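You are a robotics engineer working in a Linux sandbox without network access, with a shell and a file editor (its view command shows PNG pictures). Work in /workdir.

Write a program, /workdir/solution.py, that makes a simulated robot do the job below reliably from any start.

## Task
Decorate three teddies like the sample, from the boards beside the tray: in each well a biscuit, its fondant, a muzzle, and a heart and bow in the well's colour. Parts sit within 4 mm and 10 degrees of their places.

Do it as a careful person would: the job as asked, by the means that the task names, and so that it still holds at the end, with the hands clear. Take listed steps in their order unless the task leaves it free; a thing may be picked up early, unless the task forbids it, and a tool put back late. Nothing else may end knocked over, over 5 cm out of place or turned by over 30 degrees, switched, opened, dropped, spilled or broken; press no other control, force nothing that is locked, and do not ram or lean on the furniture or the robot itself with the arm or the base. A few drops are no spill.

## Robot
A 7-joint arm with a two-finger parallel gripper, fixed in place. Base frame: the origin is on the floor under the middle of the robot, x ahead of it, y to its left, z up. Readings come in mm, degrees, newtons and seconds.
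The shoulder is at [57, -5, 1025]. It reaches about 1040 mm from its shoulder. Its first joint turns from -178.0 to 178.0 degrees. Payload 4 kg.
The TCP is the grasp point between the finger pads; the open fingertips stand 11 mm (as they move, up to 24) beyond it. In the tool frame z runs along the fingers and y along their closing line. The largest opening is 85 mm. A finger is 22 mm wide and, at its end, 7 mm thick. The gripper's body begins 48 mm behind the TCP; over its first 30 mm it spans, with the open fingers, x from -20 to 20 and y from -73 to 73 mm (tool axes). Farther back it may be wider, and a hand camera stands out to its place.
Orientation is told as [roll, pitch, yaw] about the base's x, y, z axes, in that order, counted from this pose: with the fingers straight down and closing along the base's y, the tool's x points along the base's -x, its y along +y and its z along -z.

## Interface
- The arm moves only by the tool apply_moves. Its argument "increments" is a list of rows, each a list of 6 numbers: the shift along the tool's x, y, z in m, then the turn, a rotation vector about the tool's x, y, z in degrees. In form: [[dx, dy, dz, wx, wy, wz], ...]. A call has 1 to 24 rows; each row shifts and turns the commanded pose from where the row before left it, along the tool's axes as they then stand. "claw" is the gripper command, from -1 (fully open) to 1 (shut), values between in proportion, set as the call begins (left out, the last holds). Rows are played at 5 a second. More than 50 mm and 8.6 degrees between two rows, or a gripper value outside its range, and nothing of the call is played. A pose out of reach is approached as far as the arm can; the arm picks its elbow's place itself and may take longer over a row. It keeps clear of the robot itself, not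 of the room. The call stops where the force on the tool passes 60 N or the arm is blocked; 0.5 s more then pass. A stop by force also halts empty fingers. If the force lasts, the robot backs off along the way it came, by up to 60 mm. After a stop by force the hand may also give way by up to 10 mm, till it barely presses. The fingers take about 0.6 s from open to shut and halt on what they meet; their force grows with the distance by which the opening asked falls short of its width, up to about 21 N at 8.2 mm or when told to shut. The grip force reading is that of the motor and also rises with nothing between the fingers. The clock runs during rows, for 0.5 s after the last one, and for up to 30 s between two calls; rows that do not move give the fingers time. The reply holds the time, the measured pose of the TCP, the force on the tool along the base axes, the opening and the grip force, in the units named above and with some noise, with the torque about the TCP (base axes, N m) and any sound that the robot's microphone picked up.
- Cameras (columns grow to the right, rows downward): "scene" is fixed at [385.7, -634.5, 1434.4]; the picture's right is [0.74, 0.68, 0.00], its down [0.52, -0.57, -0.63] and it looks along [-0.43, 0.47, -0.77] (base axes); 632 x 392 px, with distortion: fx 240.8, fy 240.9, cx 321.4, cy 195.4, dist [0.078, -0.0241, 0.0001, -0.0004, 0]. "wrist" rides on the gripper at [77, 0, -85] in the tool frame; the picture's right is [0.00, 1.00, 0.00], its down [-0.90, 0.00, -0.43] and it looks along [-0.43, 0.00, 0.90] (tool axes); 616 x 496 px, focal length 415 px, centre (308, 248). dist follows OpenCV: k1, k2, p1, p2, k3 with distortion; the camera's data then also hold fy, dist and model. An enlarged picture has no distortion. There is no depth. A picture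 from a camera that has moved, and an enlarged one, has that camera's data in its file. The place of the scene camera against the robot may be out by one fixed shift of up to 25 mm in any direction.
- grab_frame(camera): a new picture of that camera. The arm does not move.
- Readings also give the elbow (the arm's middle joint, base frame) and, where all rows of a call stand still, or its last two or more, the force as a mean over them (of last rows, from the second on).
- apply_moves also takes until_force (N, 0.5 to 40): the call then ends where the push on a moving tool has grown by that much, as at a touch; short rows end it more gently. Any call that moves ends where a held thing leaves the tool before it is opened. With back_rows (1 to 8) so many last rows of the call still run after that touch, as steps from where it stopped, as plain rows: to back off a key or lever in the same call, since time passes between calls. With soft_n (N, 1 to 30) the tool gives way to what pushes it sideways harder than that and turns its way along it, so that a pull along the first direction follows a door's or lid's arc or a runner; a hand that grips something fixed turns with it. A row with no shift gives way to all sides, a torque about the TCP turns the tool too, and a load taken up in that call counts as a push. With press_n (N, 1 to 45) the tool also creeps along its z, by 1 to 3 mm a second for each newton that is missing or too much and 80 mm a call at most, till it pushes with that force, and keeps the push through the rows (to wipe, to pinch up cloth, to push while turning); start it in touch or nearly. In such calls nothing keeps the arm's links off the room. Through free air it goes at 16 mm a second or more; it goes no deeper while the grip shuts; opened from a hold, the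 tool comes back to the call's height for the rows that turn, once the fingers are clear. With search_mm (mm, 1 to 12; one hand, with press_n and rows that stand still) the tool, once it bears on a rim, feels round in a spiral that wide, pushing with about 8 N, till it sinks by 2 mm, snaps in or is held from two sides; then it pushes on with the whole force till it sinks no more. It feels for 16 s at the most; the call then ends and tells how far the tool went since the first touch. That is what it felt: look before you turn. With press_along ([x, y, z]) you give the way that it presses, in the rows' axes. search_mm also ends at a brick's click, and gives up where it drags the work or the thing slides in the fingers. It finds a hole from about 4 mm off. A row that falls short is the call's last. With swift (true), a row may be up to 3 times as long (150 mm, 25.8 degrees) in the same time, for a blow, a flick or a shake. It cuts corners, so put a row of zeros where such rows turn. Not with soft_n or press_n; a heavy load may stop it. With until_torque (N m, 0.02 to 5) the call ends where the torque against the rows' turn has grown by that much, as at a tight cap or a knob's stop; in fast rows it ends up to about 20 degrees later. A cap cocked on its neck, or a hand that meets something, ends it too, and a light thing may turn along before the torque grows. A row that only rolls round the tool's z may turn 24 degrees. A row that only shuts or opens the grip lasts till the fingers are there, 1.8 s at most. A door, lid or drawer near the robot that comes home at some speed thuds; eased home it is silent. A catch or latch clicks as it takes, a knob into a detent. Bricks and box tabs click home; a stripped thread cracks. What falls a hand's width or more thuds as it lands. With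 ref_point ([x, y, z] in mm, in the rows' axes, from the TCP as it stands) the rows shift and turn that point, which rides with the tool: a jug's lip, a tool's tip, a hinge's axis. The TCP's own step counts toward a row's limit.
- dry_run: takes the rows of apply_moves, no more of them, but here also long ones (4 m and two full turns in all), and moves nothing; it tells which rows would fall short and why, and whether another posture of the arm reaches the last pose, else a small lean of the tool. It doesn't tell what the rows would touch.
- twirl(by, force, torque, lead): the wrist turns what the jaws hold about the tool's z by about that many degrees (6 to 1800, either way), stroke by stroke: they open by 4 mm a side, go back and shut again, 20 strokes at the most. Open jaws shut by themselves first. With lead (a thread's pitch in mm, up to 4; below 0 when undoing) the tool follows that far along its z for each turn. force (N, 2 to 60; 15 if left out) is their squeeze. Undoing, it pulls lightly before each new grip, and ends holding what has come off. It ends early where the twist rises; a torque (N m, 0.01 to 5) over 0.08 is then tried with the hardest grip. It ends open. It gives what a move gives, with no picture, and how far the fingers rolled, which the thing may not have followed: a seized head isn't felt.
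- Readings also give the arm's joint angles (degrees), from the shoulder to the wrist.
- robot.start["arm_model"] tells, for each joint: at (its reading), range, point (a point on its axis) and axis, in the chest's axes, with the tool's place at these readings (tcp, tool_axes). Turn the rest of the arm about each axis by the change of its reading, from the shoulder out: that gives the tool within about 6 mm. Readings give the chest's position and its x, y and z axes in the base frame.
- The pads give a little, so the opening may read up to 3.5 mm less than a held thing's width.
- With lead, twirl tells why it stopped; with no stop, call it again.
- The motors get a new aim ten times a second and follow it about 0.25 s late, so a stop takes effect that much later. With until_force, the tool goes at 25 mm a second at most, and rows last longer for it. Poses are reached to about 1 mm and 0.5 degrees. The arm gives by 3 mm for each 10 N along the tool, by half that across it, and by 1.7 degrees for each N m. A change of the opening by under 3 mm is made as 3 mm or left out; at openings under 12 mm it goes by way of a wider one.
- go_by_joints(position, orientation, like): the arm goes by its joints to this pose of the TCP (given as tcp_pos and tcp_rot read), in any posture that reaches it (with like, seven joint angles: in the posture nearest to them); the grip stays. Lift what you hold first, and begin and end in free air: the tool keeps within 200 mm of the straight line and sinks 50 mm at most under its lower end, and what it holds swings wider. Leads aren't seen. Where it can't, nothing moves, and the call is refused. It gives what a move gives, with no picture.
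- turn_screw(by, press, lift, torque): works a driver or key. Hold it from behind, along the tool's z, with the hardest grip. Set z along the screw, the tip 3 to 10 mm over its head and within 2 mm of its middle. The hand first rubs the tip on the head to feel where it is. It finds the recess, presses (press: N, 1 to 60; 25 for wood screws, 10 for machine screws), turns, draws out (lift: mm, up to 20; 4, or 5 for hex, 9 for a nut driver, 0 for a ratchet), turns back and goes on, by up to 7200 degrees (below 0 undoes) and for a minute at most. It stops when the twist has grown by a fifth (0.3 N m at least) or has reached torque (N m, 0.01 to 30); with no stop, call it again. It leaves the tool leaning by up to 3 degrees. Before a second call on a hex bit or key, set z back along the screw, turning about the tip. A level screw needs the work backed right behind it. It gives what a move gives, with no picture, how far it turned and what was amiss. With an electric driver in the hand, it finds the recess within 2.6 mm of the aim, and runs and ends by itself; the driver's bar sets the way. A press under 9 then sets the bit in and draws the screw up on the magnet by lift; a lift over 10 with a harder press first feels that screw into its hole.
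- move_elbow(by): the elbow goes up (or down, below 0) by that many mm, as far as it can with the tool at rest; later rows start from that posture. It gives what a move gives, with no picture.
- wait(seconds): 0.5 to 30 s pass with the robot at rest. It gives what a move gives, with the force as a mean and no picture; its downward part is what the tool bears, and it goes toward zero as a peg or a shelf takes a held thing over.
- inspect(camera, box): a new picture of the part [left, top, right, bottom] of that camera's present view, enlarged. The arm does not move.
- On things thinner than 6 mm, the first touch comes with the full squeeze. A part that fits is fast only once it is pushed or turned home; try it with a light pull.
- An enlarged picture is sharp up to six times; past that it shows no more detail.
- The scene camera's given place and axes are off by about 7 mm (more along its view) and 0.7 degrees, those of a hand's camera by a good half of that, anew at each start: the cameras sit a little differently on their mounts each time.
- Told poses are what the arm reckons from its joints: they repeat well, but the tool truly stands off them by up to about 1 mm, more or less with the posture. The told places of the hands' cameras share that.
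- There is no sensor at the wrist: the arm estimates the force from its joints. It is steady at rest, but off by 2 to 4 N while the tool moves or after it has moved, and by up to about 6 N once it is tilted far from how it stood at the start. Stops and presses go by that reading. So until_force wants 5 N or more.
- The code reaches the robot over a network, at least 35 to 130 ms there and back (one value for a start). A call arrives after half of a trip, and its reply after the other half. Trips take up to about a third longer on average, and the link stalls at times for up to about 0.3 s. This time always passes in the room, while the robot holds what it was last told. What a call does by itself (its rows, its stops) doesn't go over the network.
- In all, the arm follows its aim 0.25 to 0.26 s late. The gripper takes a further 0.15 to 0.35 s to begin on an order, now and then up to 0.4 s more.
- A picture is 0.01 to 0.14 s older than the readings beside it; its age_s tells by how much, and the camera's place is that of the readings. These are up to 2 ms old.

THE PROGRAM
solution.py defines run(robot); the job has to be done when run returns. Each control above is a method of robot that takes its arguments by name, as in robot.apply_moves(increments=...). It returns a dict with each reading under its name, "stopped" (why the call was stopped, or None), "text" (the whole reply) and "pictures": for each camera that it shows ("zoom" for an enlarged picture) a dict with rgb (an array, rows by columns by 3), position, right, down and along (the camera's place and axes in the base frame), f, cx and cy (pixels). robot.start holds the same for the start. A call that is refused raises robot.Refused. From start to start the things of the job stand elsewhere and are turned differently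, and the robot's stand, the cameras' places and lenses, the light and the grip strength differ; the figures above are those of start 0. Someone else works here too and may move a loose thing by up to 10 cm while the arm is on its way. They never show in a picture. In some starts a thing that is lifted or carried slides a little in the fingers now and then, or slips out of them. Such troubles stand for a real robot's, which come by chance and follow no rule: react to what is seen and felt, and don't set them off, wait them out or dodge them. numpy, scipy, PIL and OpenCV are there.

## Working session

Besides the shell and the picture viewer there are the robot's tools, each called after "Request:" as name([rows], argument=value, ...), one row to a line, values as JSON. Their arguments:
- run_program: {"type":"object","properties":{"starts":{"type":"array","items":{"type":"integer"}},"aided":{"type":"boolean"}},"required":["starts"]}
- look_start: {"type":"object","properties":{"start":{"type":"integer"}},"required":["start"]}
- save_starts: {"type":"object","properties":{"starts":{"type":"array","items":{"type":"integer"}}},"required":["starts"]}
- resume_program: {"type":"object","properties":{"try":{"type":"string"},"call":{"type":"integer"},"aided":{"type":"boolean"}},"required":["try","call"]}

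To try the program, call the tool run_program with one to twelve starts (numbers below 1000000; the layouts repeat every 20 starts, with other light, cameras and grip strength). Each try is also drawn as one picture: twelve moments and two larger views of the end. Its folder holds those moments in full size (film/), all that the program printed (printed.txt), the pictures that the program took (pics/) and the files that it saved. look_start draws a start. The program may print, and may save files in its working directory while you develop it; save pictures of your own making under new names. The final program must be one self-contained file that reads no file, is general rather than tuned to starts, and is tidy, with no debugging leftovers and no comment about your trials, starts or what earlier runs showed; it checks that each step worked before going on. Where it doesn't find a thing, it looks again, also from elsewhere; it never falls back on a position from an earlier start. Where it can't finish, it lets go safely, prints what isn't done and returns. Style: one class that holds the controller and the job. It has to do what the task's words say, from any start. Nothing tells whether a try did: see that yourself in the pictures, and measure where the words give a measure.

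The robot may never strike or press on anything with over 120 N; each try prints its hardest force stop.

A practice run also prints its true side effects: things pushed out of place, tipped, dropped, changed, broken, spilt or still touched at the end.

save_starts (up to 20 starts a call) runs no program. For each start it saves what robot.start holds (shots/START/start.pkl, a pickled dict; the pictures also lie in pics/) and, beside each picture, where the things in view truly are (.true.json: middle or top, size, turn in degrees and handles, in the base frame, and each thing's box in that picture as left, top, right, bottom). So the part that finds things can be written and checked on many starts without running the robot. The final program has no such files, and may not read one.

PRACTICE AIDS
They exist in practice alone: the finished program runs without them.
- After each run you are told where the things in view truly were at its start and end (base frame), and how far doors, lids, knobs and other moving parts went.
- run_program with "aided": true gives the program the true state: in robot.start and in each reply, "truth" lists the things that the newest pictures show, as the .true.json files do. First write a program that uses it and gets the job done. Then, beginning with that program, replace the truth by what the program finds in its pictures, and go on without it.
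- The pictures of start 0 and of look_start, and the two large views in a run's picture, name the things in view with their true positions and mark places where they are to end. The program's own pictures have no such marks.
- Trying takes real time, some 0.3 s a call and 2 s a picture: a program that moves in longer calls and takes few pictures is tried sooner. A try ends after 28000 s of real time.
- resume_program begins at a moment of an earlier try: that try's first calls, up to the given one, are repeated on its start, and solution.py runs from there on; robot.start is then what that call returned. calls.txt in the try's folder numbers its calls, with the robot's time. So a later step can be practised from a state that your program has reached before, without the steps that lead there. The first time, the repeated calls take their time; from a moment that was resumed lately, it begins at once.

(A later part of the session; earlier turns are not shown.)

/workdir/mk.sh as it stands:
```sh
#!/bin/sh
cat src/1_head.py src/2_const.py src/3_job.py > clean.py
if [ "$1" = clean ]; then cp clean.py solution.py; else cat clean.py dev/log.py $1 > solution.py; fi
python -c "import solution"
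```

```bash
cd /workdir && sed -n 1,480p src/3_job.py
```

```text
class TeddyDecorator:
    """The arm's controller, the hand camera's model and the job."""

    def __init__(self, robot):
        self.robot = robot
        self.reading = robot.start
        self.aim = tool_pose(robot.start)
        self.opening = FULL_OPEN
        self.slipped = False
        joints = np.array(robot.start['arm_model']['point'])
        self.shoulder = robot.start['chest position'] + np.r_[joints[0, :2], joints[1, 2]]
        self.arm_length = np.linalg.norm(joints[[3, 5]] - joints[[1, 3]], axis=1).sum()
        self.hand_length = np.linalg.norm(joints[5] - robot.start['arm_model']['tcp'])
        self.eye = np.eye(4)
        self.white = np.zeros(3, np.float32)
        self.tray = None
        self.layout = {}
        self.stock = {}
        self.pegs = []
        self.done = {}

    # ------------------------------------------------------------------ the job

    def run(self):
        try:
            self._find_tray()
            self._calibrate()
            self._survey()
            for _ in range(ROUNDS):
                for part in PARTS.values():
                    for well in self._well_order(part):
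                        if self._is_due(well, part):
                            self._fill(well, part)
                for well in range(len(WELLS)):
                    self._inspect(well)
                if not self._missing():
                    break
        except (RuntimeError, self.robot.Refused) as error:
            print('Cannot go on:', error)
        self._withdraw()
        missing = self._missing()
        print('Not done: ' + ', '.join(missing) if missing else 'All three teddies are decorated.')

    def _missing(self):
        return [f'{name} in the {colour} well' for well, colour in enumerate(WELLS)
                for name in PARTS if (well, name) not in self.done]

    def _is_due(self, well, part):
        below = [(well, other.name) for other in PARTS.values() if other.level < part.level]
        return (well, part.name) not in self.done and all(key in self.done for key in below)

    def _well_order(self, part):
        """Farthest from the board first, so that nothing is carried over finished work."""
        poses = [pose for (name, _), known in self.stock.items() if name == part.name
                 for pose in known]
        return sorted(range(len(WELLS)),
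                      key=lambda well: -sum(gap(pose, self._place(well, part)) for pose in poses))

    def _place(self, well, part):
        """Where a part belongs: midway between what the well and what the layer below it ask."""
        middle = frame(((well - 1) * PITCH, WELL_OFFSET, 0))
        below = None if part.level == 0 else 'biscuit' if part.large else 'fondant'
        offset = change_between(middle, self.done.get((well, below), middle))
        layer = nudge(offset * (0.5, 0.5, 0, 0, 0, 0.5) + (0, 0, part.level, 0, 0, 0))
        return self.tray @ middle @ layer @ self.layout.get(part.name, np.eye(4))

    def _accept(self, well, part, pose, limits):
        """Notes a part as done if it lies flat at its place within the limits."""
        place = self._place(well, part)
        pose = turned_like(part, pose, yaw_of(place))
        offset = change_between(place, pose)
        if np.linalg.norm(offset[:3]) > limits[0] or abs(offset[5]) > limits[1] or tilt_of(pose) > 1:
            return False
        self.done[well, part.name] = np.linalg.inv(self.tray) @ pose
        return True

    def _fill(self, well, part):
        """Brings one part to its place, starting over wherever a check fails."""
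        colour = part.colour or WELLS[well]
        others = [other for other in range(len(WELLS)) if part.colour and other != well]
        last_seen, failed, deliveries = None, [], 0
        for _ in range(ATTEMPTS):
            pose = self._find(part, colour, last_seen)
            if pose is None or self._accept(well, part, pose, SEATED if deliveries < 3 else ALLOWED):
                return
            last_seen = pose
            if any(self._is_due(other, part) and self._accept(other, part, pose, SEATED)
                   for other in others):
                continue
            held = self._pick(well, part, pose, failed)
            if held and self._put(well, part, colour, *held):
                deliveries += 1
                pose = self._measure(part, colour, self._place(well, part), well)
                if pose is not None and self._accept(well, part, pose, SEATED):
                    return
            last_seen = self.aim
            if held and not part.large:
                self._inspect(well)
                if not self._is_due(well, part):
                    break
        self._scan(last_seen[:3, 3], [(part, colour)])

    def _inspect(self, well):
        """Looks at a teddy once more and reopens the places that are no longer right."""
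        fondant = PARTS['fondant']
        if (well, fondant.name) not in self.done:
            return
        for _ in range(3):
            views = [self._look(stand, FULL_OPEN)
                     for stand in self._stands(fondant, self._place(well, fondant))]
            if self._track_tray(views[-1]) < 1.5:
                break
        for part in [fondant] + DECORATIONS:
            last = self.done.pop((well, part.name), None)
            if last is not None:
                colour = part.colour or WELLS[well]
                fit = self._fit(views, part, colour, self.tray @ last, FLAT, (4, 2, 1.5))
                if not (self._is_due(well, part) and fit.match > 0.6
                        and self._accept(well, part, fit.pose, ALLOWED)):
                    self.stock.setdefault((part.name, colour), []).append(self.tray @ last)

    def _withdraw(self):
        """Sets down what is still held, opens the hand and takes it clear of the work."""
        if self._holding():
            self._lower(raised(self.aim, TABLE_HEIGHT - CARRY_HEIGHT))
            self._grip(self.reading['width'] + CLEARANCE)
        if self.tray is not None:
            self._move(raised(self.aim, max(0, self.tray[2, 3] + 200 - self.aim[2, 3])))
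        self._grip(FULL_OPEN)

    # ------------------------------------------------------------------ picking and placing

    def _pick(self, well, part, pose, failed):
        """Grips and lifts a measured part.  Gives the grip and the part's pose in the hand, or
        adds the grip to those that failed."""
        index, tool = self._choose_grip(well, part, pose, failed)
        grip = part.grips[index]
        wide = grip.width + CLEARANCE
        self._move(tool @ frame((0, 0, -25)), opening=wide)
        self._move(tool @ frame((0, 0, -9)), step=15)
        if self._lower(tool):
            self._settle(raised(self.aim, tip_length(grip.width) - tip_length(wide) + 0.2))
        if overlap(part, pose, grip, tool_pose(self.reading)) > LEAST_OVERLAP:
            self._grip(grip.width - SQUEEZE)
            self.slipped = False
            hold = np.linalg.inv(tool_pose(self.reading)) @ pose
            if self._holding():
                self._move(self._at_carry_height(self.aim, part, grip, hold), step=10)
            if self._holding():
                failed.clear()
                return grip, hold
            self._grip(wide)
        self._move(self.aim @ frame((0, 0, -30)))
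        failed.append(index)
        return None

    def _choose_grip(self, well, part, pose, failed):
        """The grip and the tool's pose that reach down the part's sides best, clear of all that
        is known to stand round it, within the arm's reach and with the least lean."""
        lowest = apply(pose, part.points)[:, 2].min() - self.tray[2, 3]
        relief = self._relief(TABLE_HEIGHT if lowest < TABLE_HEIGHT / 2 else 0)
        if self._is_on_peg(pose):
            relief[:] = 0
            self.pegs.append((pose, rectangle(LARGE_PEG if part.large else SMALL_PEG)))
        to_place = self._place(well, part) @ np.linalg.inv(pose)
        choices = []
        for (index, grip), turn, lean in itertools.product(
                enumerate(part.grips), (-90, 90), range(-36, 37, 3)):
            tool = grip_pose(pose, grip, part.depth, turn, lean)
            tool = raised(tool, max(0, self._rise_needed(relief, tool, grip.width) + 0.2))
            twist = max(abs(self._twist(end)) for end in (tool, to_place @ tool))
            cost = (0.3 * bool(index) + 0.02 * index + 1.5 * failed.count(index)
                    + 0.03 * abs(lean) + 0.001 * twist + 0.2 * max(0, twist - 140)
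                    + self._overreach(raised(tool, 30)) - min(overlap(part, pose, grip, tool), 4))
            choices.append((cost, index, tool))
        return min(choices, key=lambda choice: choice[0])[1:]

    def _put(self, well, part, colour, grip, hold):
        """Carries the held part to its well and lets it go there.  Tells whether it arrived."""
        for _ in range(3):
            tool = self._place(well, part) @ np.linalg.inv(hold)
            self._move(self._at_carry_height(tool, part, grip, hold), step=25, careful=True)
            if not self._holding():
                return False
            view = self._look()
            if self._track_tray(view) < 10:
                break
        tool = self._place(well, part) @ np.linalg.inv(self._seen_hold(view, part, colour, hold))
        tool = raised(tool, max(0.5, self._rise_needed(self._relief(0), tool, grip.width) + 1))
        self._move(raised(tool, 6), step=10, careful=True)
        if self._holding():
            self._lower(tool)
        self._grip(grip.width + CLEARANCE)
        self._move(raised(self.aim, 25), step=15)
        return True

    def _seen_hold(self, view, part, colour, hold):
        """The part's pose in the hand as a view shows it.  A part that has sunk in the fingers
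        looks shifted towards the camera, so such a shift is put down to both."""
        for reaches in ((4, 2, 1.5), (8, 4, 2, 1.5)):
            fit = self._fit([view], part, colour, view.tool @ hold, FLAT, reaches)
            if fit.match > 0.6:
                change = change_between(view.tool @ hold, fit.pose)
                change[5] -= np.clip(change[5], -25 / part.radius, 25 / part.radius)
                seen = hold @ nudge(change)
                sunk = np.clip(0.6 * (seen[0, 3] - hold[0, 3]), 0, 1.2)
                return frame((-sunk, 0, 1.4 * sunk)) @ seen
        return hold

    def _at_carry_height(self, tool, part, grip, hold):
        points = np.vstack([apply(hold, part.points), *footprints(grip.width, grip.width)])
        return raised(tool, self.tray[2, 3] + CARRY_HEIGHT - apply(tool, points)[:, 2].min())

    def _holding(self):
        return not self.slipped and self.reading['width'] - self.opening > 1.0

    def _is_on_tray(self, pose):
        return (abs(change_between(self.tray, pose)[:2]) < np.divide(SLAB, 2)).all()

    def _is_on_peg(self, pose):
        return abs(pose[2, 3] - self.tray[2, 3] - PEG_HEIGHT) < 0.01 and not self._is_on_tray(pose)

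    def _relief(self, floor):
        """A map of the heights of all that is known to stand on the table, in the tray's frame."""
        biscuit = PARTS['biscuit']
        rim = biscuit.points + 4 * biscuit.normals
        solids = [(0, self.tray, rectangle(SLAB))] + [(PEG_HEIGHT, *peg) for peg in self.pegs]
        solids += [(RIM_HEIGHT, self._place(well, biscuit), rim) for well in range(len(WELLS))]
        solids += [(PARTS[name].level + PARTS[name].height, self.tray @ pose, PARTS[name].points)
                   for (_, name), pose in self.done.items()]
        solids += [(PEG_HEIGHT + PARTS[name].height, pose, PARTS[name].points)
                   for (name, _), known in self.stock.items() for pose in known
                   if not self._is_on_tray(pose)]
        relief = np.full((2 * MAP_REACH,) * 2, floor, np.float32)
        for height, pose, shape in sorted(solids, key=lambda solid: solid[0]):
            cells = apply(np.linalg.inv(self.tray) @ pose, shape)[:, :2] + MAP_REACH
            cv2.fillPoly(relief, [np.round(cells).astype(np.int32)], height)
        return cv2.dilate(relief, np.ones((3, 3)))

    def _rise_needed(self, relief, tool, width):
        """How much higher the tool has to be for the fingertips to clear the relief."""
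        points = apply(np.linalg.inv(self.tray) @ tool, footprints(width, width + CLEARANCE))
        return (sample(relief, points[..., :2] + MAP_REACH + 0.5) - points[..., 2]).max()

    # ------------------------------------------------------------------ finding the tray

    def _find_tray(self):
        """Sweeps the hand camera round the robot until it shows the tray."""
        view = self._view(self.robot.start['pictures']['wrist'])
        height = self.aim[2, 3]
        bearings = iter((20, 45, 70, 30, 0, -25, -50, -75))
        while not self._spot_tray(view):
            bearing = next(bearings, None)
            if bearing is None:
                raise RuntimeError('the tray is nowhere to be seen')
            stand = frame(yaw=bearing) @ frame((560, 0, height), 180, CAMERA_LEAN) @ DOWN
            view = self._look(stand, FULL_OPEN)

    def _calibrate(self):
        """Finds the camera's true mount from views of the tray, and the tray's height by touch."""
        def stand(x, turn, height):
            return self.tray @ frame((x, 0, height), turn - 90) @ DOWN

        for _ in range(3):
            self.eye = np.eye(4)
            self._look_for_tray()
            views = [self._look(stand(*place), FULL_OPEN) for place in (
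                (0, -90, 90), (0, 90, 90), (0, 0, 90), (-PITCH, 0, 60), (PITCH, 0, 60))]
            self.tray, match = self._fit_tray(views, self.tray, MOUNT, (16, 12, 8, 5, 3, 2))
            if match < 0.75:
                continue
            floor = self._touch(self.tray @ frame((0, -8, 0), -90) @ DOWN)
            if floor is None:
                continue
            self.eye = np.linalg.inv(views[2].mount) @ raised(views[2].mount @ self.eye,
                                                              floor - self.tray[2, 3])
            self.tray[2, 3] = floor
            self.tray, match = self._fit_tray(views, self.tray, MOUNT, (3, 2, 1.5))
            if match > 0.75:
                strips = apply(self.tray, [[(x * PITCH / 2, y, 0) for y in range(-40, 41, 4)]
                                           for x in (-1, 1)])
                pixels = [sample(view.colour, self._project(view, strips)) for view in views[:3]]
                self.white = np.median(np.reshape(pixels, (-1, 3)), axis=0)
                return
        raise RuntimeError('the camera cannot be calibrated on the tray')

    def _touch(self, spot):
        """The height of the surface near a spot, felt with the fingertips."""
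        self._move(raised(spot, 70), opening=10)
        self._move(raised(spot, tip_length(10) + 18), step=15)
        touched = self._lower(raised(spot, tip_length(10) - 20), step=1)
        height = self.reading['tcp_pos'][2] - tip_length(self.reading['width'])
        self._move(raised(spot, 90), step=20)
        return height if touched else None

    def _look_for_tray(self, level=None):
        """Finds the tray again from above, near where it last was."""
        last = self.tray
        for x, y in ((0, -25), (0, -110), (0, 60), (-110, -25), (110, -25)):
            if self._spot_tray(self._look(self._overhead(apply(last, (x, y, 0)), 280)), level):
                return
        raise RuntimeError('the tray is lost')

    def _track_tray(self, view):
        """Updates the tray's pose from a close view.  Gives how far it has moved."""
        last = self.tray
        tray, match = self._fit_tray([view], last, TRAY, (3, 1.5))
        if match > 0.7:
            self.tray = tray
        elif not self._spot_tray(view, last[2, 3]):
            self._look_for_tray(last[2, 3])
            return np.inf
        return gap(last, self.tray) + abs(wrap(yaw_of(last) - yaw_of(self.tray)))

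    def _spot_tray(self, view, level=None):
        """Searches a view for the row of panels, at any height unless one is given."""
        top = view.mount[2, 3]
        levels = top - np.geomspace(180, 640, 10) if level is None else [level]
        tray = self._match_tray(view, levels, range(0, 360, 12), 6)
        if level is None:
            levels = top - (top - tray[2, 3]) * np.linspace(0.9, 1.1, 7)
        tray = self._match_tray(view, levels, yaw_of(tray) + np.arange(-8, 9, 2), 3)
        tray, match = self._fit_tray([view], tray, TRAY + (2,) * (level is None), (6, 3, 2, 1.5))
        if match > 0.7:
            self.tray = tray
        return match > 0.7

    def _match_tray(self, view, levels, yaws, step):
        x, y = np.meshgrid(np.arange(-132, 133, step), np.arange(-48, 49, step))
        pattern, mask = np.zeros(x.shape + (2,), np.float32), np.ones(x.shape, np.float32)
        for well, colour in enumerate(WELLS):
            across = abs(x - (well - 1) * PITCH)
            pattern[(across < PANEL[0] / 2) & (abs(y) < PANEL[1] / 2)] = COLOURS[colour]
            mask[(across < 24) & (abs(y - WELL_OFFSET) < 32)] = 0
        matches = []
        for level, yaw in itertools.product(levels, yaws):
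            distance = (level - view.mount[2, 3]) / view.mount[2, 2]
            plane = frame(apply(view.mount, (0, 0, distance)), yaw)
            points, colours, clear = self._top_view(view, plane, 0.8 * distance + 100, step)
            faint = 1e-3 * np.sin(points[..., :2])
            tint = np.where(clear[..., None], colours[..., :2], faint).astype(np.float32)
            score = np.nan_to_num(cv2.matchTemplate(tint, pattern, cv2.TM_CCOEFF_NORMED, mask=mask))
            corner = np.unravel_index(score.argmax(), score.shape)
            middle = points[corner[0] + x.shape[0] // 2, corner[1] + x.shape[1] // 2]
            matches.append((score[corner], frame(middle, yaw)))
        return max(matches, key=lambda match: match[0])[1]

    def _fit_tray(self, views, tray, free, reaches):
        """Fits the panels' edges.  The state is the tray's x, y, z and yaw, the mount's error
        and the edges' bias.  Gives the tray's pose and the share of the edges that agree."""
        points, normals, tints = panel_edges()
        state = np.r_[tray[:3, 3], yaw_of(tray), change_between(np.eye(4), self.eye), 0]
        free = list(free) + [10]
        prior = np.r_[np.zeros(4), np.full(3, 0.02), np.full(3, 0.3), 2]

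        def placed(values):
            state[free] = values
            pose = frame(state[:3], state[3])
            return apply(pose, points + state[10] * normals), normals @ pose[:3, :3].T

        def misses(values):
            edge, eye = placed(values), nudge(state[4:10])
            return np.concatenate([self._misses(view, *edge, pixels, eye)[clear & sharp]
                                   for view, (pixels, clear, sharp) in zip(views, edges)]
                                  + [prior * state])

        for reach in reaches:
            edges = [self._edges(view, *placed(state[free]), reach,
                                 lambda colours: (colours[..., :2] * tints[:, None]).sum(-1))
                     for view in views]
            fit = least_squares(misses, state[free], loss='cauchy', f_scale=reach / 3)
            state[free] = fit.x
            self.eye = nudge(state[4:10])
        visible = sum(clear.sum() for _, clear, _ in edges)
        agree = (abs(fit.fun[:-len(state)]) < 0.8).sum()
        return frame(state[:3], state[3]), agree / max(visible, 45)

    # ------------------------------------------------------------------ finding the parts

    def _survey(self):
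        """Notes the parts on the boards, and looks further until the sample is read."""
        for station in BOARDS:
            self._scan(apply(self.tray, (*station, 0)))
        for station in STATIONS[::-1] * 2:
            if any(self._read_sample(heart) for heart in self.stock.pop(('heart', 'yellow'))):
                return
            self._scan(apply(self.tray, (*station, 0)))
        raise RuntimeError('the sample cannot be read')

    def _read_sample(self, heart):
        """Measures where the teddy with this yellow heart wears its decorations."""
        fondant = PARTS['fondant']
        stands = self._stands(PARTS['heart'], heart @ frame((0, 15, 0)))
        views = [self._look(stand, FULL_OPEN) for stand in stands]
        body = self._locate(views, fondant, fondant.colour, heart, 30)
        if body is None:
            return False
        top = frame(body.pose[:3, 3] + (0, 0, fondant.height), yaw_of(body.pose))
        for part in DECORATIONS:
            colour = part.colour or 'yellow'
            worn = self._locate(views, part, colour, top, 30)
            if worn is None:
                return False
            level = frame((*worn.pose[:2, 3], top[2, 3]), yaw_of(worn.pose))
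            pose = self._fit(views[:1], part, colour, level, FLAT).pose
            self.layout[part.name] = np.linalg.inv(top) @ turned_like(part, pose, yaw_of(top))
        return True

    def _scan(self, point, wanted=None):
        """Looks down on a point and notes the loose parts round it."""
        view = self._look(self._overhead(point, 290), FULL_OPEN)
        around = frame((point[0], point[1], self.tray[2, 3] + PEG_HEIGHT))
        everything = [(part, colour) for part in PARTS.values()
                      for colour in ([part.colour] if part.colour else WELLS)]
        for part, colour in wanted or everything + [(PARTS['heart'], 'yellow')]:
            known = self.stock.setdefault((part.name, colour), [])
            for pose in self._spot(view, part, colour, around, 230):
                if self._is_loose(view, part, colour, pose) and all(gap(pose, other) > 8 for other in known):
                    known.append(turned_like(part, pose, yaw_of(self.tray)))

    def _is_loose(self, view, part, colour, pose):
        """False for what belongs to the sample on its yellow card or to a finished place."""
        _, colours, _ = self._top_view(view, pose, 30, 2)
        if colour != 'yellow' and likeness(colours, 'yellow').mean() > 0.12:
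            return False
        return all(gap(pose, self._place(well, part)) > 7
                   for well, name in self.done if name == part.name)

    def _find(self, part, colour, last_seen):
        """Measures the nearest loose part of a kind, searching ever wider when none is known."""
        wanted = [(part, colour)]
        if last_seen is not None:
            self._scan(last_seen[:3, 3], wanted)
        origin = self.tray if last_seen is None else last_seen
        for count, station in enumerate((None,) + STATIONS):
            if count == 1:
                self._look_for_tray(self.tray[2, 3])
            if station:
                self._scan(apply(self.tray, (*station, 0)), wanted)
            known = self.stock.setdefault((part.name, colour), [])
            known.sort(key=lambda pose: gap(pose, origin))
            while known:
                found = self._measure(part, colour, known.pop(0))
                if found is not None:
                    known[:] = [pose for pose in known if gap(pose, found) > part.radius]
                    return found
        return None

    def _measure(self, part, colour, guess, well=None):
        """The pose of a part from two views: of a loose one, or of one just put in a well."""
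        opening = part.grips[0].width + 20
        for _ in range(4):
            above = self._look(self._stands(part, guess)[0], opening)
            last = self.tray
            if self._is_on_tray(guess) and self._track_tray(above) > 10:
                guess = self.tray @ np.linalg.inv(last) @ guess
                continue
            poses = [pose for pose in self._spot(above, part, colour, guess, 110 if well is None else 30)
                     if self._is_loose(above, part, colour, pose)]
            if not poses:
                return None
            seen = turned_like(part, min(poses, key=lambda pose: gap(pose, guess)), yaw_of(self.tray))
            moved = gap(seen, guess) > 15 or abs(wrap(yaw_of(seen) - yaw_of(guess))) > 25
            guess = seen
            if moved:
                continue
            views = [above, self._look(self._stands(part, guess)[1], opening)]
            found = self._locate(views, part, colour, guess, 15)
            if found is None:
                continue
            if found.dots < len(part.dots):
                return None
            return turned_like(part, self._levelled(views, part, colour, found.pose), yaw_of(self.tray))
        return None

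    def _levelled(self, views, part, colour, pose):
        """A sharper pose for a part that lies flat at the height of its peg or of its place."""
        on_tray = self._is_on_tray(pose)
        level = self.tray[2, 3] + (part.level if on_tray else PEG_HEIGHT)
        slack = 4.5 if on_tray and not part.large else 2.2
```

```bash
cd /workdir && sed -n 480,740p src/3_job.py
```

```text
        slack = 4.5 if on_tray and not part.large else 2.2
        if abs(pose[2, 3] - level) + np.sin(np.radians(tilt_of(pose))) * part.radius > slack:
            return pose
        flat = frame((*pose[:2, 3], level), yaw_of(pose))
        return self._fit(views, part, colour, flat, FLAT, (2, 1.5)).pose

    def _stands(self, part, pose):
        """Two viewpoints for a part: from straight above, and from just over its grip."""
        turn = np.clip(wrap(yaw_of(pose) - yaw_of(self.tray)), -45, 45)
        height = max(pose[2, 3] + 30, self.tray[2, 3] + 30)
        over = frame((*pose[:2, 3], height), yaw_of(self.tray) + turn)
        tool = min((grip_pose(over, part.grips[0], 0, -90, lean)
                    for lean in sorted(range(-30, 31, 3), key=abs)), key=self._overreach)
        return tool @ frame((-55, 0, -35)), tool

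    def _locate(self, views, part, colour, guess, radius):
        """The full pose of the part that two views show near a guess, or None."""
        rays = []
        for view in views:
            poses = self._spot(view, part, colour, guess, radius)
            if not poses:
                return None
            pose = min(poses, key=lambda other: gap(other, guess))
            origin = (view.mount @ self.eye)[:3, 3]
            rays.append((origin, apply(pose, (0, 0, part.walls[1])) - origin))
        (first, out), (second, back) = rays
        runs = np.linalg.lstsq(np.c_[out, -back], second - first, rcond=None)[0]
        top = (first + runs[0] * out + second + runs[1] * back) / 2
        pose = frame(top - (0, 0, part.walls[1]), yaw_of(pose))
        level = self._fit(views, part, colour, pose, FLAT + (2,))
        leaning = self._fit(views, part, colour, level.pose, range(6))
        sag = np.sin(np.radians(tilt_of(leaning.pose))) * part.radius
        best = leaning if sag > 1.8 else level
        on_table = abs(best.pose[2, 3] - self.tray[2, 3] - 5) < 20
        return best if best.match > 0.65 and on_table else None

    def _spot(self, view, part, colour, around, radius):
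        """Rough poses of the things in a view that have the part's outline and colour."""
        step, turn = (1.0, 6) if part.large else (0.6, 10)
        plane = frame(around[:3, 3] + (0, 0, part.walls[1]))
        points, colours, clear = self._top_view(view, plane, radius + part.radius + 3, step)
        alike = (clear * likeness(colours, colour)).astype(np.float32)
        half = int(part.radius / step) + 2
        rows, columns = np.nonzero(cv2.blur(alike, (half, half))[half:-half, half:-half] > 0.4)
        if not len(rows):
            return []
        crop = np.s_[rows.min():rows.max() + 2 * half + 1, columns.min():columns.max() + 2 * half + 1]
        points, alike, grain = points[crop], alike[crop], edge_field(colours[crop], clear[crop], step)
        yaws = np.arange(0, part.period or 1, turn)
        scores = [cv2.matchTemplate(alike, body, cv2.TM_CCORR) * cv2.matchTemplate(grain, rim, cv2.TM_CCORR)
                  for body, rim in (stencils(part, yaw, step, half) for yaw in yaws)]
        best, which = np.max(scores, axis=0), np.argmax(scores, axis=0)
        poses = []
        while best.max() > 0.5 and len(poses) < 8:
            row, column = np.unravel_index(best.argmax(), best.shape)
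            x, y, _ = points[row + half, column + half]
            poses.append(frame((x, y, around[2, 3]), yaws[which[row, column]]))
            cv2.circle(best, (int(column), int(row)), int(part.radius / step), 0, -1)
        return poses

    def _fit(self, views, part, colour, pose, free, reaches=(3, 2, 1.5)):
        """Fits a part's silhouette and dark dots in the views, changing only the free axes."""
        free = [axis for axis in free if axis != 5 or part.period] + [6]
        change = np.zeros(7)

        def misses(values):
            change[free] = values
            moved = pose @ nudge(change[:6])
            terms = [self._misses(view, apply(moved, rim + change[6] * part.normals),
                                  part.normals @ moved[:3, :3].T, pixels)[clear & sharp]
                     for view, rim, pixels, clear, sharp in edges]
            for view, dot, pixel in dots:
                point = apply(moved, dot)
                scale = np.linalg.norm(point - view.mount[:3, 3]) / view.focal
                terms += [(self._project(view, point) - pixel) * scale] * 12
            return np.concatenate(terms + [0.02 * values, values[-1:]])

        for reach in reaches:
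            edges = [(view, *self._part_edges(view, part, colour, pose, reach)) for view in views]
            dots = [(view, dot, self._dot(view, pose @ frame(dot), reach))
                    for view in views for dot in part.dots]
            dots = [dot for dot in dots if dot[2] is not None]
            fit = least_squares(misses, np.zeros(len(free)), loss='cauchy', f_scale=reach / 4)
            change[free] = fit.x
            pose = pose @ nudge(change[:6])
        visible = sum(clear.sum() for *_, clear, _ in edges)
        used = sum((clear & sharp).sum() for *_, clear, sharp in edges)
        agree = (abs(fit.fun[:used]) < 0.8).sum()
        return SimpleNamespace(pose=pose, dots=len(dots),
                               match=agree / max(visible, 0.4 * len(views) * len(part.points)))

    def _part_edges(self, view, part, colour, pose, reach):
        """The outline as the camera sees it past the part's walls, and the edges found near it."""
        camera = apply(np.linalg.inv(pose), (view.mount @ self.eye)[:3, 3])
        facing = ((camera - part.points) * part.normals).sum(1) > 0
        rim = part.points + np.where(facing, *part.walls)[:, None] * (0, 0, 1)
        face = apply(pose, part.points - 2 * part.normals + (0, 0, part.height))
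        colours, clear = self._colours(view, face[None])
        inside = colours[clear & (likeness(colours, colour) > 0.3)]
        own = np.median(inside, axis=0) if len(inside) else np.r_[COLOURS[colour], -0.5]

        def closeness(samples):
            return -np.minimum(np.linalg.norm((samples - own) * (1, 1, 0.08), axis=-1), 0.4)

        return (rim, *self._edges(view, apply(pose, rim), part.normals @ pose[:3, :3].T, reach, closeness))

    def _dot(self, view, place, reach):
        """The pixel of a small dark dot (an eye or a nose) near a place, or None."""
        points, colours, clear = self._top_view(view, place, reach + 4, 0.25)
        light = np.ascontiguousarray(colours[..., 2])
        disc = cv2.getStructuringElement(cv2.MORPH_ELLIPSE, (23, 23))
        dark = cv2.GaussianBlur(cv2.morphologyEx(light, cv2.MORPH_BLACKHAT, disc) * clear, (0, 0), 2.5)
        near = np.linalg.norm(points - place[:3, 3], axis=-1) < reach
        peak = np.unravel_index((dark * near).argmax(), dark.shape)
        if dark[peak] < 0.25:
            return None
        close = np.linalg.norm(points - points[peak], axis=-1) < 2.5
        weight = np.maximum(dark - 0.5 * dark[peak], 0) * close
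        return self._project(view, np.tensordot(weight, points, 2) / weight.sum())

    # ------------------------------------------------------------------ the hand camera

    def _overhead(self, point, height):
        """The tool's pose that puts the camera straight above a point."""
        camera = frame((point[0], point[1], self.tray[2, 3] + height), yaw_of(self.tray) - 90, CAMERA_LEAN)
        return camera @ DOWN @ frame(np.negative(CAMERA))

    def _look(self, stand=None, opening=None):
        if stand is not None:
            self._move(stand, opening=opening)
        return self._view(self.robot.grab_frame(camera='wrist')['pictures']['wrist'])

    def _view(self, picture):
        """A picture as log colours, with its camera and a mask of what the fingers leave clear."""
        mount = frame(picture['position'])
        axes = np.transpose([picture['right'], picture['down'], picture['along']])
        mount[:3, :3] = Rotation.from_matrix(axes).as_matrix()
        logs = np.log(cv2.GaussianBlur(picture['rgb'].astype(np.float32), (0, 0), 0.8) + 4)
        red, green, blue = np.moveaxis(logs, -1, 0)
        view = SimpleNamespace(mount=mount, focal=picture['f'], centre=(picture['cx'], picture['cy']),
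                               colour=np.dstack([red - green, blue - green, logs.mean(-1)]),
                               tool=tool_pose(self.reading), clear=np.zeros_like(red))
        view.clear[2:-2, 2:-2] = 1
        tip = (0, self.reading['width'] / 2, tip_length(self.reading['width']))
        for side, corners in itertools.product((-1, 1), (FINGER, LINKAGE)):
            pixels = self._project(view, apply(view.tool, np.add(corners, tip) * (1, side, 1)))
            cv2.fillConvexPoly(view.clear, cv2.convexHull(pixels.astype(np.int32)), 0)
        return view

    def _project(self, view, points, eye=None):
        camera = view.mount @ (self.eye if eye is None else eye)
        local = (points - camera[:3, 3]) @ camera[:3, :3]
        return local[..., :2] / np.maximum(local[..., 2:], 1) * view.focal + view.centre

    def _colours(self, view, points):
        """The colours at a grid of points, without the warm tint of shade, and where they show."""
        pixels = self._project(view, points)
        colours = sample(view.colour, pixels) - self.white
        shade = np.clip(-0.5 - colours[..., 2:], 0, 1.2)
        return colours - shade * SHADE_TINT, sample(view.clear, pixels) > 0.99

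    def _top_view(self, view, plane, radius, step):
        ticks = np.arange(-radius, radius + step / 2, step)
        points = apply(plane, np.dstack([*np.meshgrid(ticks, ticks), np.zeros((len(ticks),) * 2)]))
        return (points, *self._colours(view, points))

    def _edges(self, view, points, normals, reach, measure):
        """Along each normal, the pixel where a measure of the colour falls most steeply."""
        steps = np.linspace(-reach, reach, 41)
        colours, clear = self._colours(view, points[:, None] + steps[:, None] * normals[:, None])
        fall = -np.gradient(measure(colours), steps, axis=1)
        best = (fall * (1 - 0.4 * (steps / reach) ** 2)).argmax(1)
        peak = fall[np.arange(len(best)), best]
        weight = np.maximum(fall - 0.5 * peak[:, None], 0) * (abs(steps - steps[best, None]) < 1.2)
        offset = weight @ steps / (weight.sum(1) + 1e-9)
        return self._project(view, points + offset[:, None] * normals), clear.all(1), peak > 0.022

    def _misses(self, view, points, normals, pixels, eye=None):
        """How far the found edge pixels lie across the outline, in mm."""
        here = self._project(view, points, eye)
        along = self._project(view, points + np.cross((0, 0, 1), normals), eye) - here
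        miss = pixels - here
        return (miss[:, 0] * along[:, 1] - miss[:, 1] * along[:, 0]) / (along ** 2).sum(1)

    # ------------------------------------------------------------------ the arm

    def _overreach(self, tool):
        wrist = apply(tool, (0, 0, -self.hand_length))
        return max(0.0, np.linalg.norm(wrist - self.shoulder) - self.arm_length + 18)

    def _twist(self, tool):
        """About the angle that the last joint takes at a pose."""
        x, y, _ = tool[:3, 3] - self.shoulder
        return wrap(180 + yaw_of(tool @ DOWN) - np.degrees(np.arctan2(y, x)))

    def _rows(self, goal, step, ease):
        """Rows along a straight line, turning the way round that the last joint allows."""
        start, end = (Rotation.from_matrix((tool @ DOWN)[:3, :3]).as_euler('ZYX', degrees=True)
                      for tool in (self.aim, goal))
        joint = self.reading['joint angles'][-1]
        turn = self._twist(goal) - joint - wrap(self._twist(self.aim) - joint)
        end[0] = start[0] + turn + wrap(end[0] - start[0] - turn)
        shift = goal[:3, 3] - self.aim[:3, 3]
        size = max(np.linalg.norm(shift) / step, np.linalg.norm(end - start) / 7.5)
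        shares = np.linspace(0, 1, int(size * (1.6 if ease else 1)) + 2)
        if ease:
            shares = (1 - np.cos(np.pi * shares)) / 2
        poses = [frame(self.aim[:3, 3] + share * shift, *(start + share * (end - start)))
                 @ DOWN for share in shares]
        return [change_between(*pair) for pair in itertools.pairwise(poses)]

    def _play(self, rows, opening=None, **options):
        """Plays rows and keeps track of the commanded pose.  Tells whether all of them ran."""
        if opening is not None:
            self.opening = float(np.clip(opening, 0, FULL_OPEN))
            options['claw'] = 1 - 2 * self.opening / FULL_OPEN
        for first in range(0, len(rows), 24):
            batch = rows[first:first + 24]
            self.reading = self.robot.apply_moves(
                increments=[(row / (1000, 1000, 1000, 1, 1, 1)).tolist() for row in batch], **options)
            measured = tool_pose(self.reading)
            if self.reading['stopped'] or 'out of reach' in self.reading['text']:
                self.slipped |= 'left the tool' in (self.reading['stopped'] or '')
                self.aim = measured
                return False
            for row in batch:
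                self.aim = self.aim @ nudge(row)
            self.aim = measured @ nudge(np.clip(change_between(measured, self.aim), -SLACK, SLACK))
        return True

    def _move(self, goal, opening=None, step=45.0, careful=False):
        """Goes to a pose.  A careful move starts and ends softly and is given up after a slip."""
        for _ in range(2):
            if self._play(self._rows(goal, step, careful) + STILL * 2, opening):
                return
            if careful and self.slipped:
                return

    def _settle(self, goal):
        """Works off the last fraction of a millimetre."""
        for _ in range(3):
            error = goal[:3, 3] - self.reading['tcp_pos']
            if abs(error[2]) < 0.35 and abs(error).max() < 0.7:
                return
            self._play([change_between(self.aim, frame(0.8 * error) @ self.aim)])

    def _lower(self, goal, step=2.0):
        """Goes down slowly to a pose.  Tells whether the hand met something on the way."""
        if self._play(self._rows(goal, step, False), until_force=6):
            self._settle(goal)
            return False
        return True

    def _grip(self, opening):
        self._play(STILL * 4, opening)


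def run(robot):
    TeddyDecorator(robot).run()
```

```bash
cd /workdir && cat dev/log.py dev/drop.py dev/digest.py dev/off.py dev/show.py dev/dent.py dev/crop.py; ls runs runs/017* | head -50
```

```text
# ---------------- development logging
import pickle, time, traceback
np.set_printoptions(suppress=True, precision=1, linewidth=200)
TN={'biscuit':'bare teddy biscuit','fondant':'fondant teddy cover','heart':'tummy heart','bow':'sugar bow','muzzle':'sugar muzzle'}
def ps(T): return None if T is None else '(%.1f %.1f %.1f y%.1f t%.1f)'%(*T[:3,3],yaw_of(T),tilt_of(T))
class Logged(TeddyDecorator):
    def __init__(s,robot):
        super().__init__(robot); s.lines=[]; s.truth=robot.start.get('truth',[]); s.pics=[]; s.ncall=0; s.notes=[]; s.tag=''
    def log(s,*a): s.lines.append('%4.0f c%d p%d '%(s.reading['clock'],s.ncall,len(s.pics))+' '.join(str(x) for x in a))
    def note(s,*a): s.log('!!',*a); s.notes.append(s.lines[-1])
    def tr(s,name,T):
        c=[t for t in s.truth if t['name']==TN.get(name,name)]
        if not c: return ''
        t=min(c,key=lambda t:np.linalg.norm(np.array(t['centre'][:2])-T[:2,3]))
        return 'true(%d %d z%d-%d y%d t%d)'%(*t['centre'][:2],*t['foot_top_z'],t['yaw'],t['tilt'])
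    def _play(s,rows,opening=None,**o):
        ok=super()._play(rows,opening,**o); s.ncall+=(len(rows)+23)//24 if ok else 1; r=s.reading; s.truth=r.get('truth',s.truth)
        if not ok:
            why=r['stopped'] or 'reach'; why='SLIP' if 'left the' in why else 'touch' if 'changed by' in why else why[:70]
            (s.log if why=='touch' and s.tag=='cal' else s.note)('stop',why,r['tcp_pos'],r['width'])
        snd=[l for l in r['text'].splitlines() if 'sound' in l.lower() or 'heard' in l.lower()]
        if snd: s.note(snd)
        return ok
    def _look(s,stand=None,opening=None):
        if stand is not None: s._move(stand,opening=opening)
        g=s.robot.grab_frame(camera='wrist'); s.ncall+=1; s.truth=g.get('truth',s.truth); p=g['pictures']['wrist']
        s.pics.append(dict(tag=s.tag,pic={**p,'rgb':cv2.imencode('.png',p['rgb'],[cv2.IMWRITE_PNG_COMPRESSION,1])[1]},reading={k:v for k,v in s.reading.items() if k in('tcp_pos','tcp_rot','width','joint angles','clock')},truth=s.truth,eye=s.eye,white=s.white,tray=s.tray,done=dict(s.done)))
        return s._view(p)
    def _calibrate(s):
        s.tag='cal'; super()._calibrate(); s.log('cal',change_between(np.eye(4),s.eye).round(2).tolist(),ps(s.tray),s.tr('teddy tray',s.tray),s.white)
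    def _track_tray(s,view):
        d=super()._track_tray(view)
        if d>1.5: s.note('tray moved %.1f'%d,ps(s.tray),s.tr('teddy tray',s.tray))
        return d
    def _survey(s):
        s.tag='sample'; super()._survey(); s.log('layout',{k:ps(v) for k,v in s.layout.items()},{k:len(v) for k,v in s.stock.items()})
    def _scan(s,point,wanted=None):
        if wanted: s.tag='scan'
        super()._scan(point,wanted)
        if wanted: s.log('scan',np.round(point[:2]),[tuple(p[:2,3].round().astype(int).tolist()) for p in s.stock[wanted[0][0].name,wanted[0][1]]],s.tr(wanted[0][0].name,frame(point)))
    def _locate(s,views,part,colour,guess,radius):
        f=super()._locate(views,part,colour,guess,radius)
        s.log('  locate',part.name,f and '%s m %.2f dots %d'%(ps(f.pose),f.match,f.dots)); return f
    def _measure(s,part,colour,guess,well=None):
        s.tag=f'{part.name} {colour} '+('find' if well is None else 'check'); f=super()._measure(part,colour,guess,well)
        (s.note if f is None else s.log)(' measure',part.name,well,ps(f),s.tr(part.name,guess if f is None else f),change_between(s._place(well,part),f)[[0,1,5]] if f is not None and well is not None else '')
        return f
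    def _choose_grip(s,well,part,pose,failed):
        i,tool=super()._choose_grip(well,part,pose,failed); s.cur=(part,pose,part.grips[i])
        s.log('  choose',i,'tilt %.0f overlap %.1f twist %.0f'%(tilt_of(tool@DOWN),overlap(*s.cur,tool),s._twist(tool))); return i,tool
    def _grip(s,o):
        closing=o<s.opening; super()._grip(o); r=s.reading
        if closing: s.log('  grip ask %.1f w %.1f F %.1f overlap %.1f'%(o,r['width'],r['gripper_force'],overlap(*s.cur,tool_pose(r))))
    def _pick(s,well,part,pose,failed):
        h=super()._pick(well,part,pose,failed)
        if h is None: s.note(' pick failed',part.name,s.tr(part.name,s.aim))
        return h
    def _seen_hold(s,view,part,colour,hold):
        h=super()._seen_hold(view,part,colour,hold); d=change_between(hold,h)
        (s.note if h is hold or abs(d[:2]).max()>2.5 else s.log)('  held',part.name,d[[0,1,2,5]],ps(view.tool@h),s.tr(part.name,view.tool@h),'w',s.reading['width']); return h
    def _put(s,well,part,colour,*a):
        s.tag=f'{part.name} {colour} hover'; ok=super()._put(well,part,colour,*a)
        if not ok: s.note(' put failed',part.name,s.tr(part.name,s.aim))
        return ok
    def _fill(s,well,part):
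        s.log('FILL',well,part.name); super()._fill(well,part)
        if (well,part.name) not in s.done: s.note('fill failed',well,part.name)
    def _inspect(s,well):
        s.tag='inspect'; before=set(s.done); super()._inspect(well)
        if before-set(s.done): s.note('reopened',before-set(s.done))
    def score(s):
        s._look(s._overhead(s.tray[:3,3],290),85); T=s.truth
        tr=[t for t in T if t['name']=='teddy tray']
        if not tr: return
        I=np.linalg.inv(frame([*tr[0]['centre'][:2],755],tr[0]['yaw'])); out=[]; worst=np.zeros(3)
        for k,y in dict(biscuit=0,fondant=0,muzzle=7,heart=-15.5,bow=22.5).items():
            for w in range(3):
                c=[(apply(I,[*t['centre'][:2],t['foot_top_z'][0]])-((w-1)*86,4+y,PARTS[k].level),t) for t in T if t['name']==TN[k]]
                if not c: out.append(f'{k[:3]}{w} unseen'); continue
                d,t=min(c,key=lambda x:np.linalg.norm(x[0]))
                e=(np.linalg.norm(d),abs(wrap(t['yaw']-tr[0]['yaw'],PARTS[k].period)) if PARTS[k].period else 0,t['tilt']); worst=np.maximum(worst,e)
                s.log('score',k,w,d,e[1:])
                if e[0]>2.4 or e[1]>5 or e[2]>3: out.append('%s%d %.1f/%d/%d'%(k[:3],w,*e))
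        print('worst',worst,' '.join(out))
def run(robot):
    j=Logged(robot); t0=time.process_time()
    try:
        j.run()
        if 'truth' in robot.start: j.score()
    except Exception: print(traceback.format_exc()[-900:])
    open('log.txt','w').write('\n'.join(j.lines)+'\n'); pickle.dump(j.pics,open('pics.pkl','wb'))
    print('cpu %.0f pics %d notes %d slips %d'%(time.process_time()-t0,len(j.pics),len(j.notes),sum('SLIP' in n for n in j.notes)))
class X(Logged):
    """Lets go of each part once, at a random point of its way, to exercise the recovery."""
    dropped=None
    def _fill(s,well,part):
        if s.dropped is None: s.dropped=set(); s.rng=np.random.default_rng(int(time.time()))
        s.key=(well,part.name); super()._fill(well,part)
    def _move(s,goal,opening=None,step=45.0,careful=False):
        if careful and step==25 and s.key not in s.dropped and s._holding():
            s.dropped.add(s.key); rows=s._rows(goal,step,True); k=int(s.rng.integers(1,len(rows)-2))
            if s._play(rows[:k]) :
                s._play(rows[k:k+4],s.opening+12); s.slipped=True; s.note('DROP',s.key)
            return
        super()._move(goal,opening,step,careful)
Logged=X
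import sys,re
for run in sys.argv[1:]:
    print('==',run); line=''
    for l in open(run+'/log.txt'):
        m=re.match(r'\s*\d+ c\d+ p(\d+) (.*)',l); p,t=m[1],m[2].strip()
        tru=re.search(r'true\(\S+ \S+ z(\d+)-\d+ y\S+ t(\d+)',t)
        if t.startswith('FILL'):
            if line.count(' ')>1 and re.search('[DSx!?]',line.split(':',1)[1]): print(line)
            line=t[5:]+':'
        elif 'DROP' in t: line+=' D'
        elif 'SLIP' in t: line+=' S'
        elif 'stop touch' in t: line+=' T'
        elif '!! stop' in t: line+=' !'+t[8:30]
        elif 'measure' in t:
            e=re.search(r'measure \S+ \S+ (None|\(\S+ \S+ (\S+) y\S+ t(\S+)\))',t); d=re.search(r'\[(.*)\]',t)
            tr='(%d,t%s)'%(int(tru[1])-755,tru[2]) if tru else '()'
            if e[1]=='None': line+=f' ?p{p}{tr}'
            elif d: d=[float(x) for x in d[1].split()]; line+=' =%.1f/%d'%((d[0]**2+d[1]**2)**.5,d[2])+(tr if tru and int(tru[2])>2 else '')
            elif tr!='(7,t0)': line+=f' p{p}{tr}'+('~t%d'%float(e[3]) if abs(float(e[3])-int(tru[2]))>3 else '') if tru else f' p{p}()'
        elif t.startswith('choose'):
            w=t.split()
            if w[1]!='0' or float(w[5])<3.9: line+=f' g{w[1]}/{w[5]}'
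        elif 'pick failed' in t: line+=' x'
        elif 'reopened' in t: line+=' !reopen'+''.join(re.findall(r"\d|'\w\w",t)).replace("'",'')
        elif 'tray moved' in t: line+=' !tray'+t.split()[3]
        elif 'fill failed' in t: line+=' !FAIL'
    print(line)
import pickle,sys,cv2,numpy as np,copy
sys.path.insert(0,'.')
from clean import *
np.set_printoptions(suppress=True, precision=1, linewidth=200)
def load(run):
    P=pickle.load(open(run+'/pics.pkl','rb'))
    j=TeddyDecorator.__new__(TeddyDecorator)
    def view(i):
        p=P[i-1]; j.eye=p['eye']; j.white=p['white']; j.tray=p['tray']; j.reading=p['reading']; j.done={}
        return j._view({**p['pic'],'rgb':cv2.imdecode(p['pic']['rgb'],1)})
    return j,P,view
import pickle,sys,cv2,numpy as np
sys.path.insert(0,'dev')
from mont import mont
P=pickle.load(open(sys.argv[1]+'/pics.pkl','rb')); idx=[int(x) for x in sys.argv[2:]]
ims=[(255*(cv2.imdecode(P[i-1]['pic']['rgb'],1)/255)**.75).astype(np.uint8) for i in idx]
mont(ims,'pics/a.png',min(3,len(ims)) if len(ims)!=4 else 2,[f"{i} {P[i-1]['tag']}" for i in idx])
from off import *
import re
def scale(j,views,part,pose,colour='tan'):
    s=1.0
    for reach in (4,3,2,1.5):
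        q=copy.copy(part); q.points=part.points*(s,1,1); q.dots=[]
        edges=[(v,*j._part_edges(v,q,colour,pose,reach)) for v in views]
        def misses(x):
            m=pose@nudge(np.r_[x[0],x[1],0,0,0,x[2]])
            return np.concatenate([j._misses(v,apply(m,rim*(1+x[3],1,1)+x[4]*part.normals),part.normals@m[:3,:3].T,px)[c&sh] for v,rim,px,c,sh in edges])
        x=least_squares(misses,np.zeros(5),loss='cauchy',f_scale=reach/4).x
        pose=pose@nudge(np.r_[x[0],x[1],0,0,0,x[2]]); s*=1+x[3]
    return s,pose
if __name__=='__main__':
  for run in sys.argv[1:]:
    j,P,view=load(run); print(run)
    for l in open(run+'/log.txt'):
        m=re.search(r' p(\d+) .*measure fondant.*true\((\d+) (-?\d+) z\d+-\d+ y(-?\d+)',l)
        if m:
            i=int(m[1]); pose=frame((int(m[2])+.5,int(m[3]),762.3),int(m[4]))
            print('%.1f'%(100-100*scale(j,[view(i-1),view(i)],PARTS['fondant'],pose)[0]),end=' ')
        m=re.search(r'grip ask (\S+) w (\S+) F (\S+)',l)
        if m: print('[%s %s]'%(m[1],m[3]),end=' ')
    print()
from off import *
from mont import mont
TN={'biscuit':'bare teddy biscuit','fondant':'fondant teddy cover','heart':'tummy heart','bow':'sugar bow','muzzle':'sugar muzzle'}
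ims=[];labs=[]
for run in sys.argv[1:]:
    j,P,view=load(run); seen={}
    for i,p in enumerate(P,1):
        if p['tray'] is None or not p['tag'].endswith(('find','check')): continue
        for t in p['truth']:
            k=p['tag'].split()[0]
            if t['name']==TN[k] and k in('heart','bow','muzzle'):
                key=(k,int(round(t['tilt']/30))); 
                if seen.get(key,0)>=2: continue
                v=view(i); c=np.array(t['centre'],float)
                if np.linalg.norm(v.tool[:2,3]-c[:2])>70: continue
                u=j._project(v,c).astype(int)
                if not(50<u[0]<566 and 50<u[1]<446) or v.clear[u[1],u[0]]<1: continue
                seen[key]=seen.get(key,0)+1
                im=cv2.imdecode(p['pic']['rgb'],1)[u[1]-45:u[1]+45,u[0]-45:u[0]+45]
                ims.append(cv2.resize((255*(im/255)**.75).astype(np.uint8),None,fx=2.4,fy=2.4,interpolation=cv2.INTER_CUBIC)); labs.append(f"{k} t{t['tilt']:.0f} p{i}")
o=np.argsort(labs); mont([ims[i] for i in o],'pics/a.png',8,[labs[i] for i in o])
runs:
002_start1
003_start7
004_start7
005_start7
006_start7
007_start15
007_start19
008_start15
008_start19
009_start19
010_start7
011_start11
011_start15
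011_start3
012_start0
012_start1
012_start10
012_start12
012_start2
012_start4
012_start5
012_start6
012_start8
012_start9
013_start5
014_start14
014_start2
014_start5
014_start9
015_start1
015_start3
015_start4
015_start5
015_start6
015_start7
015_start8
015_start9
016_start6
016_start7
016_start9
017_start13
017_start9

runs/017_start13:
calls.txt
film
film.png
log.txt
pics
```

View /workdir/start0/pics/000_scene.png

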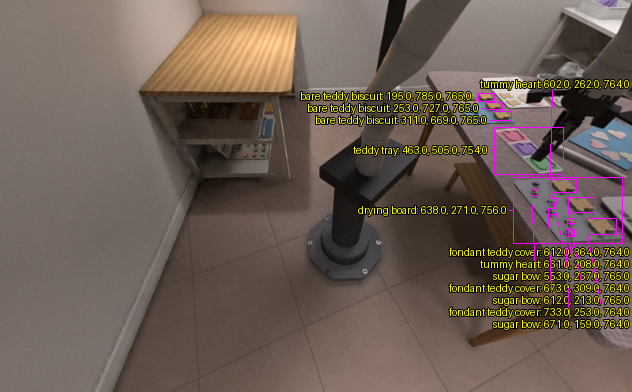

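```bash
cd /workdir && ./mk.sh
```

```text
(no output)
```

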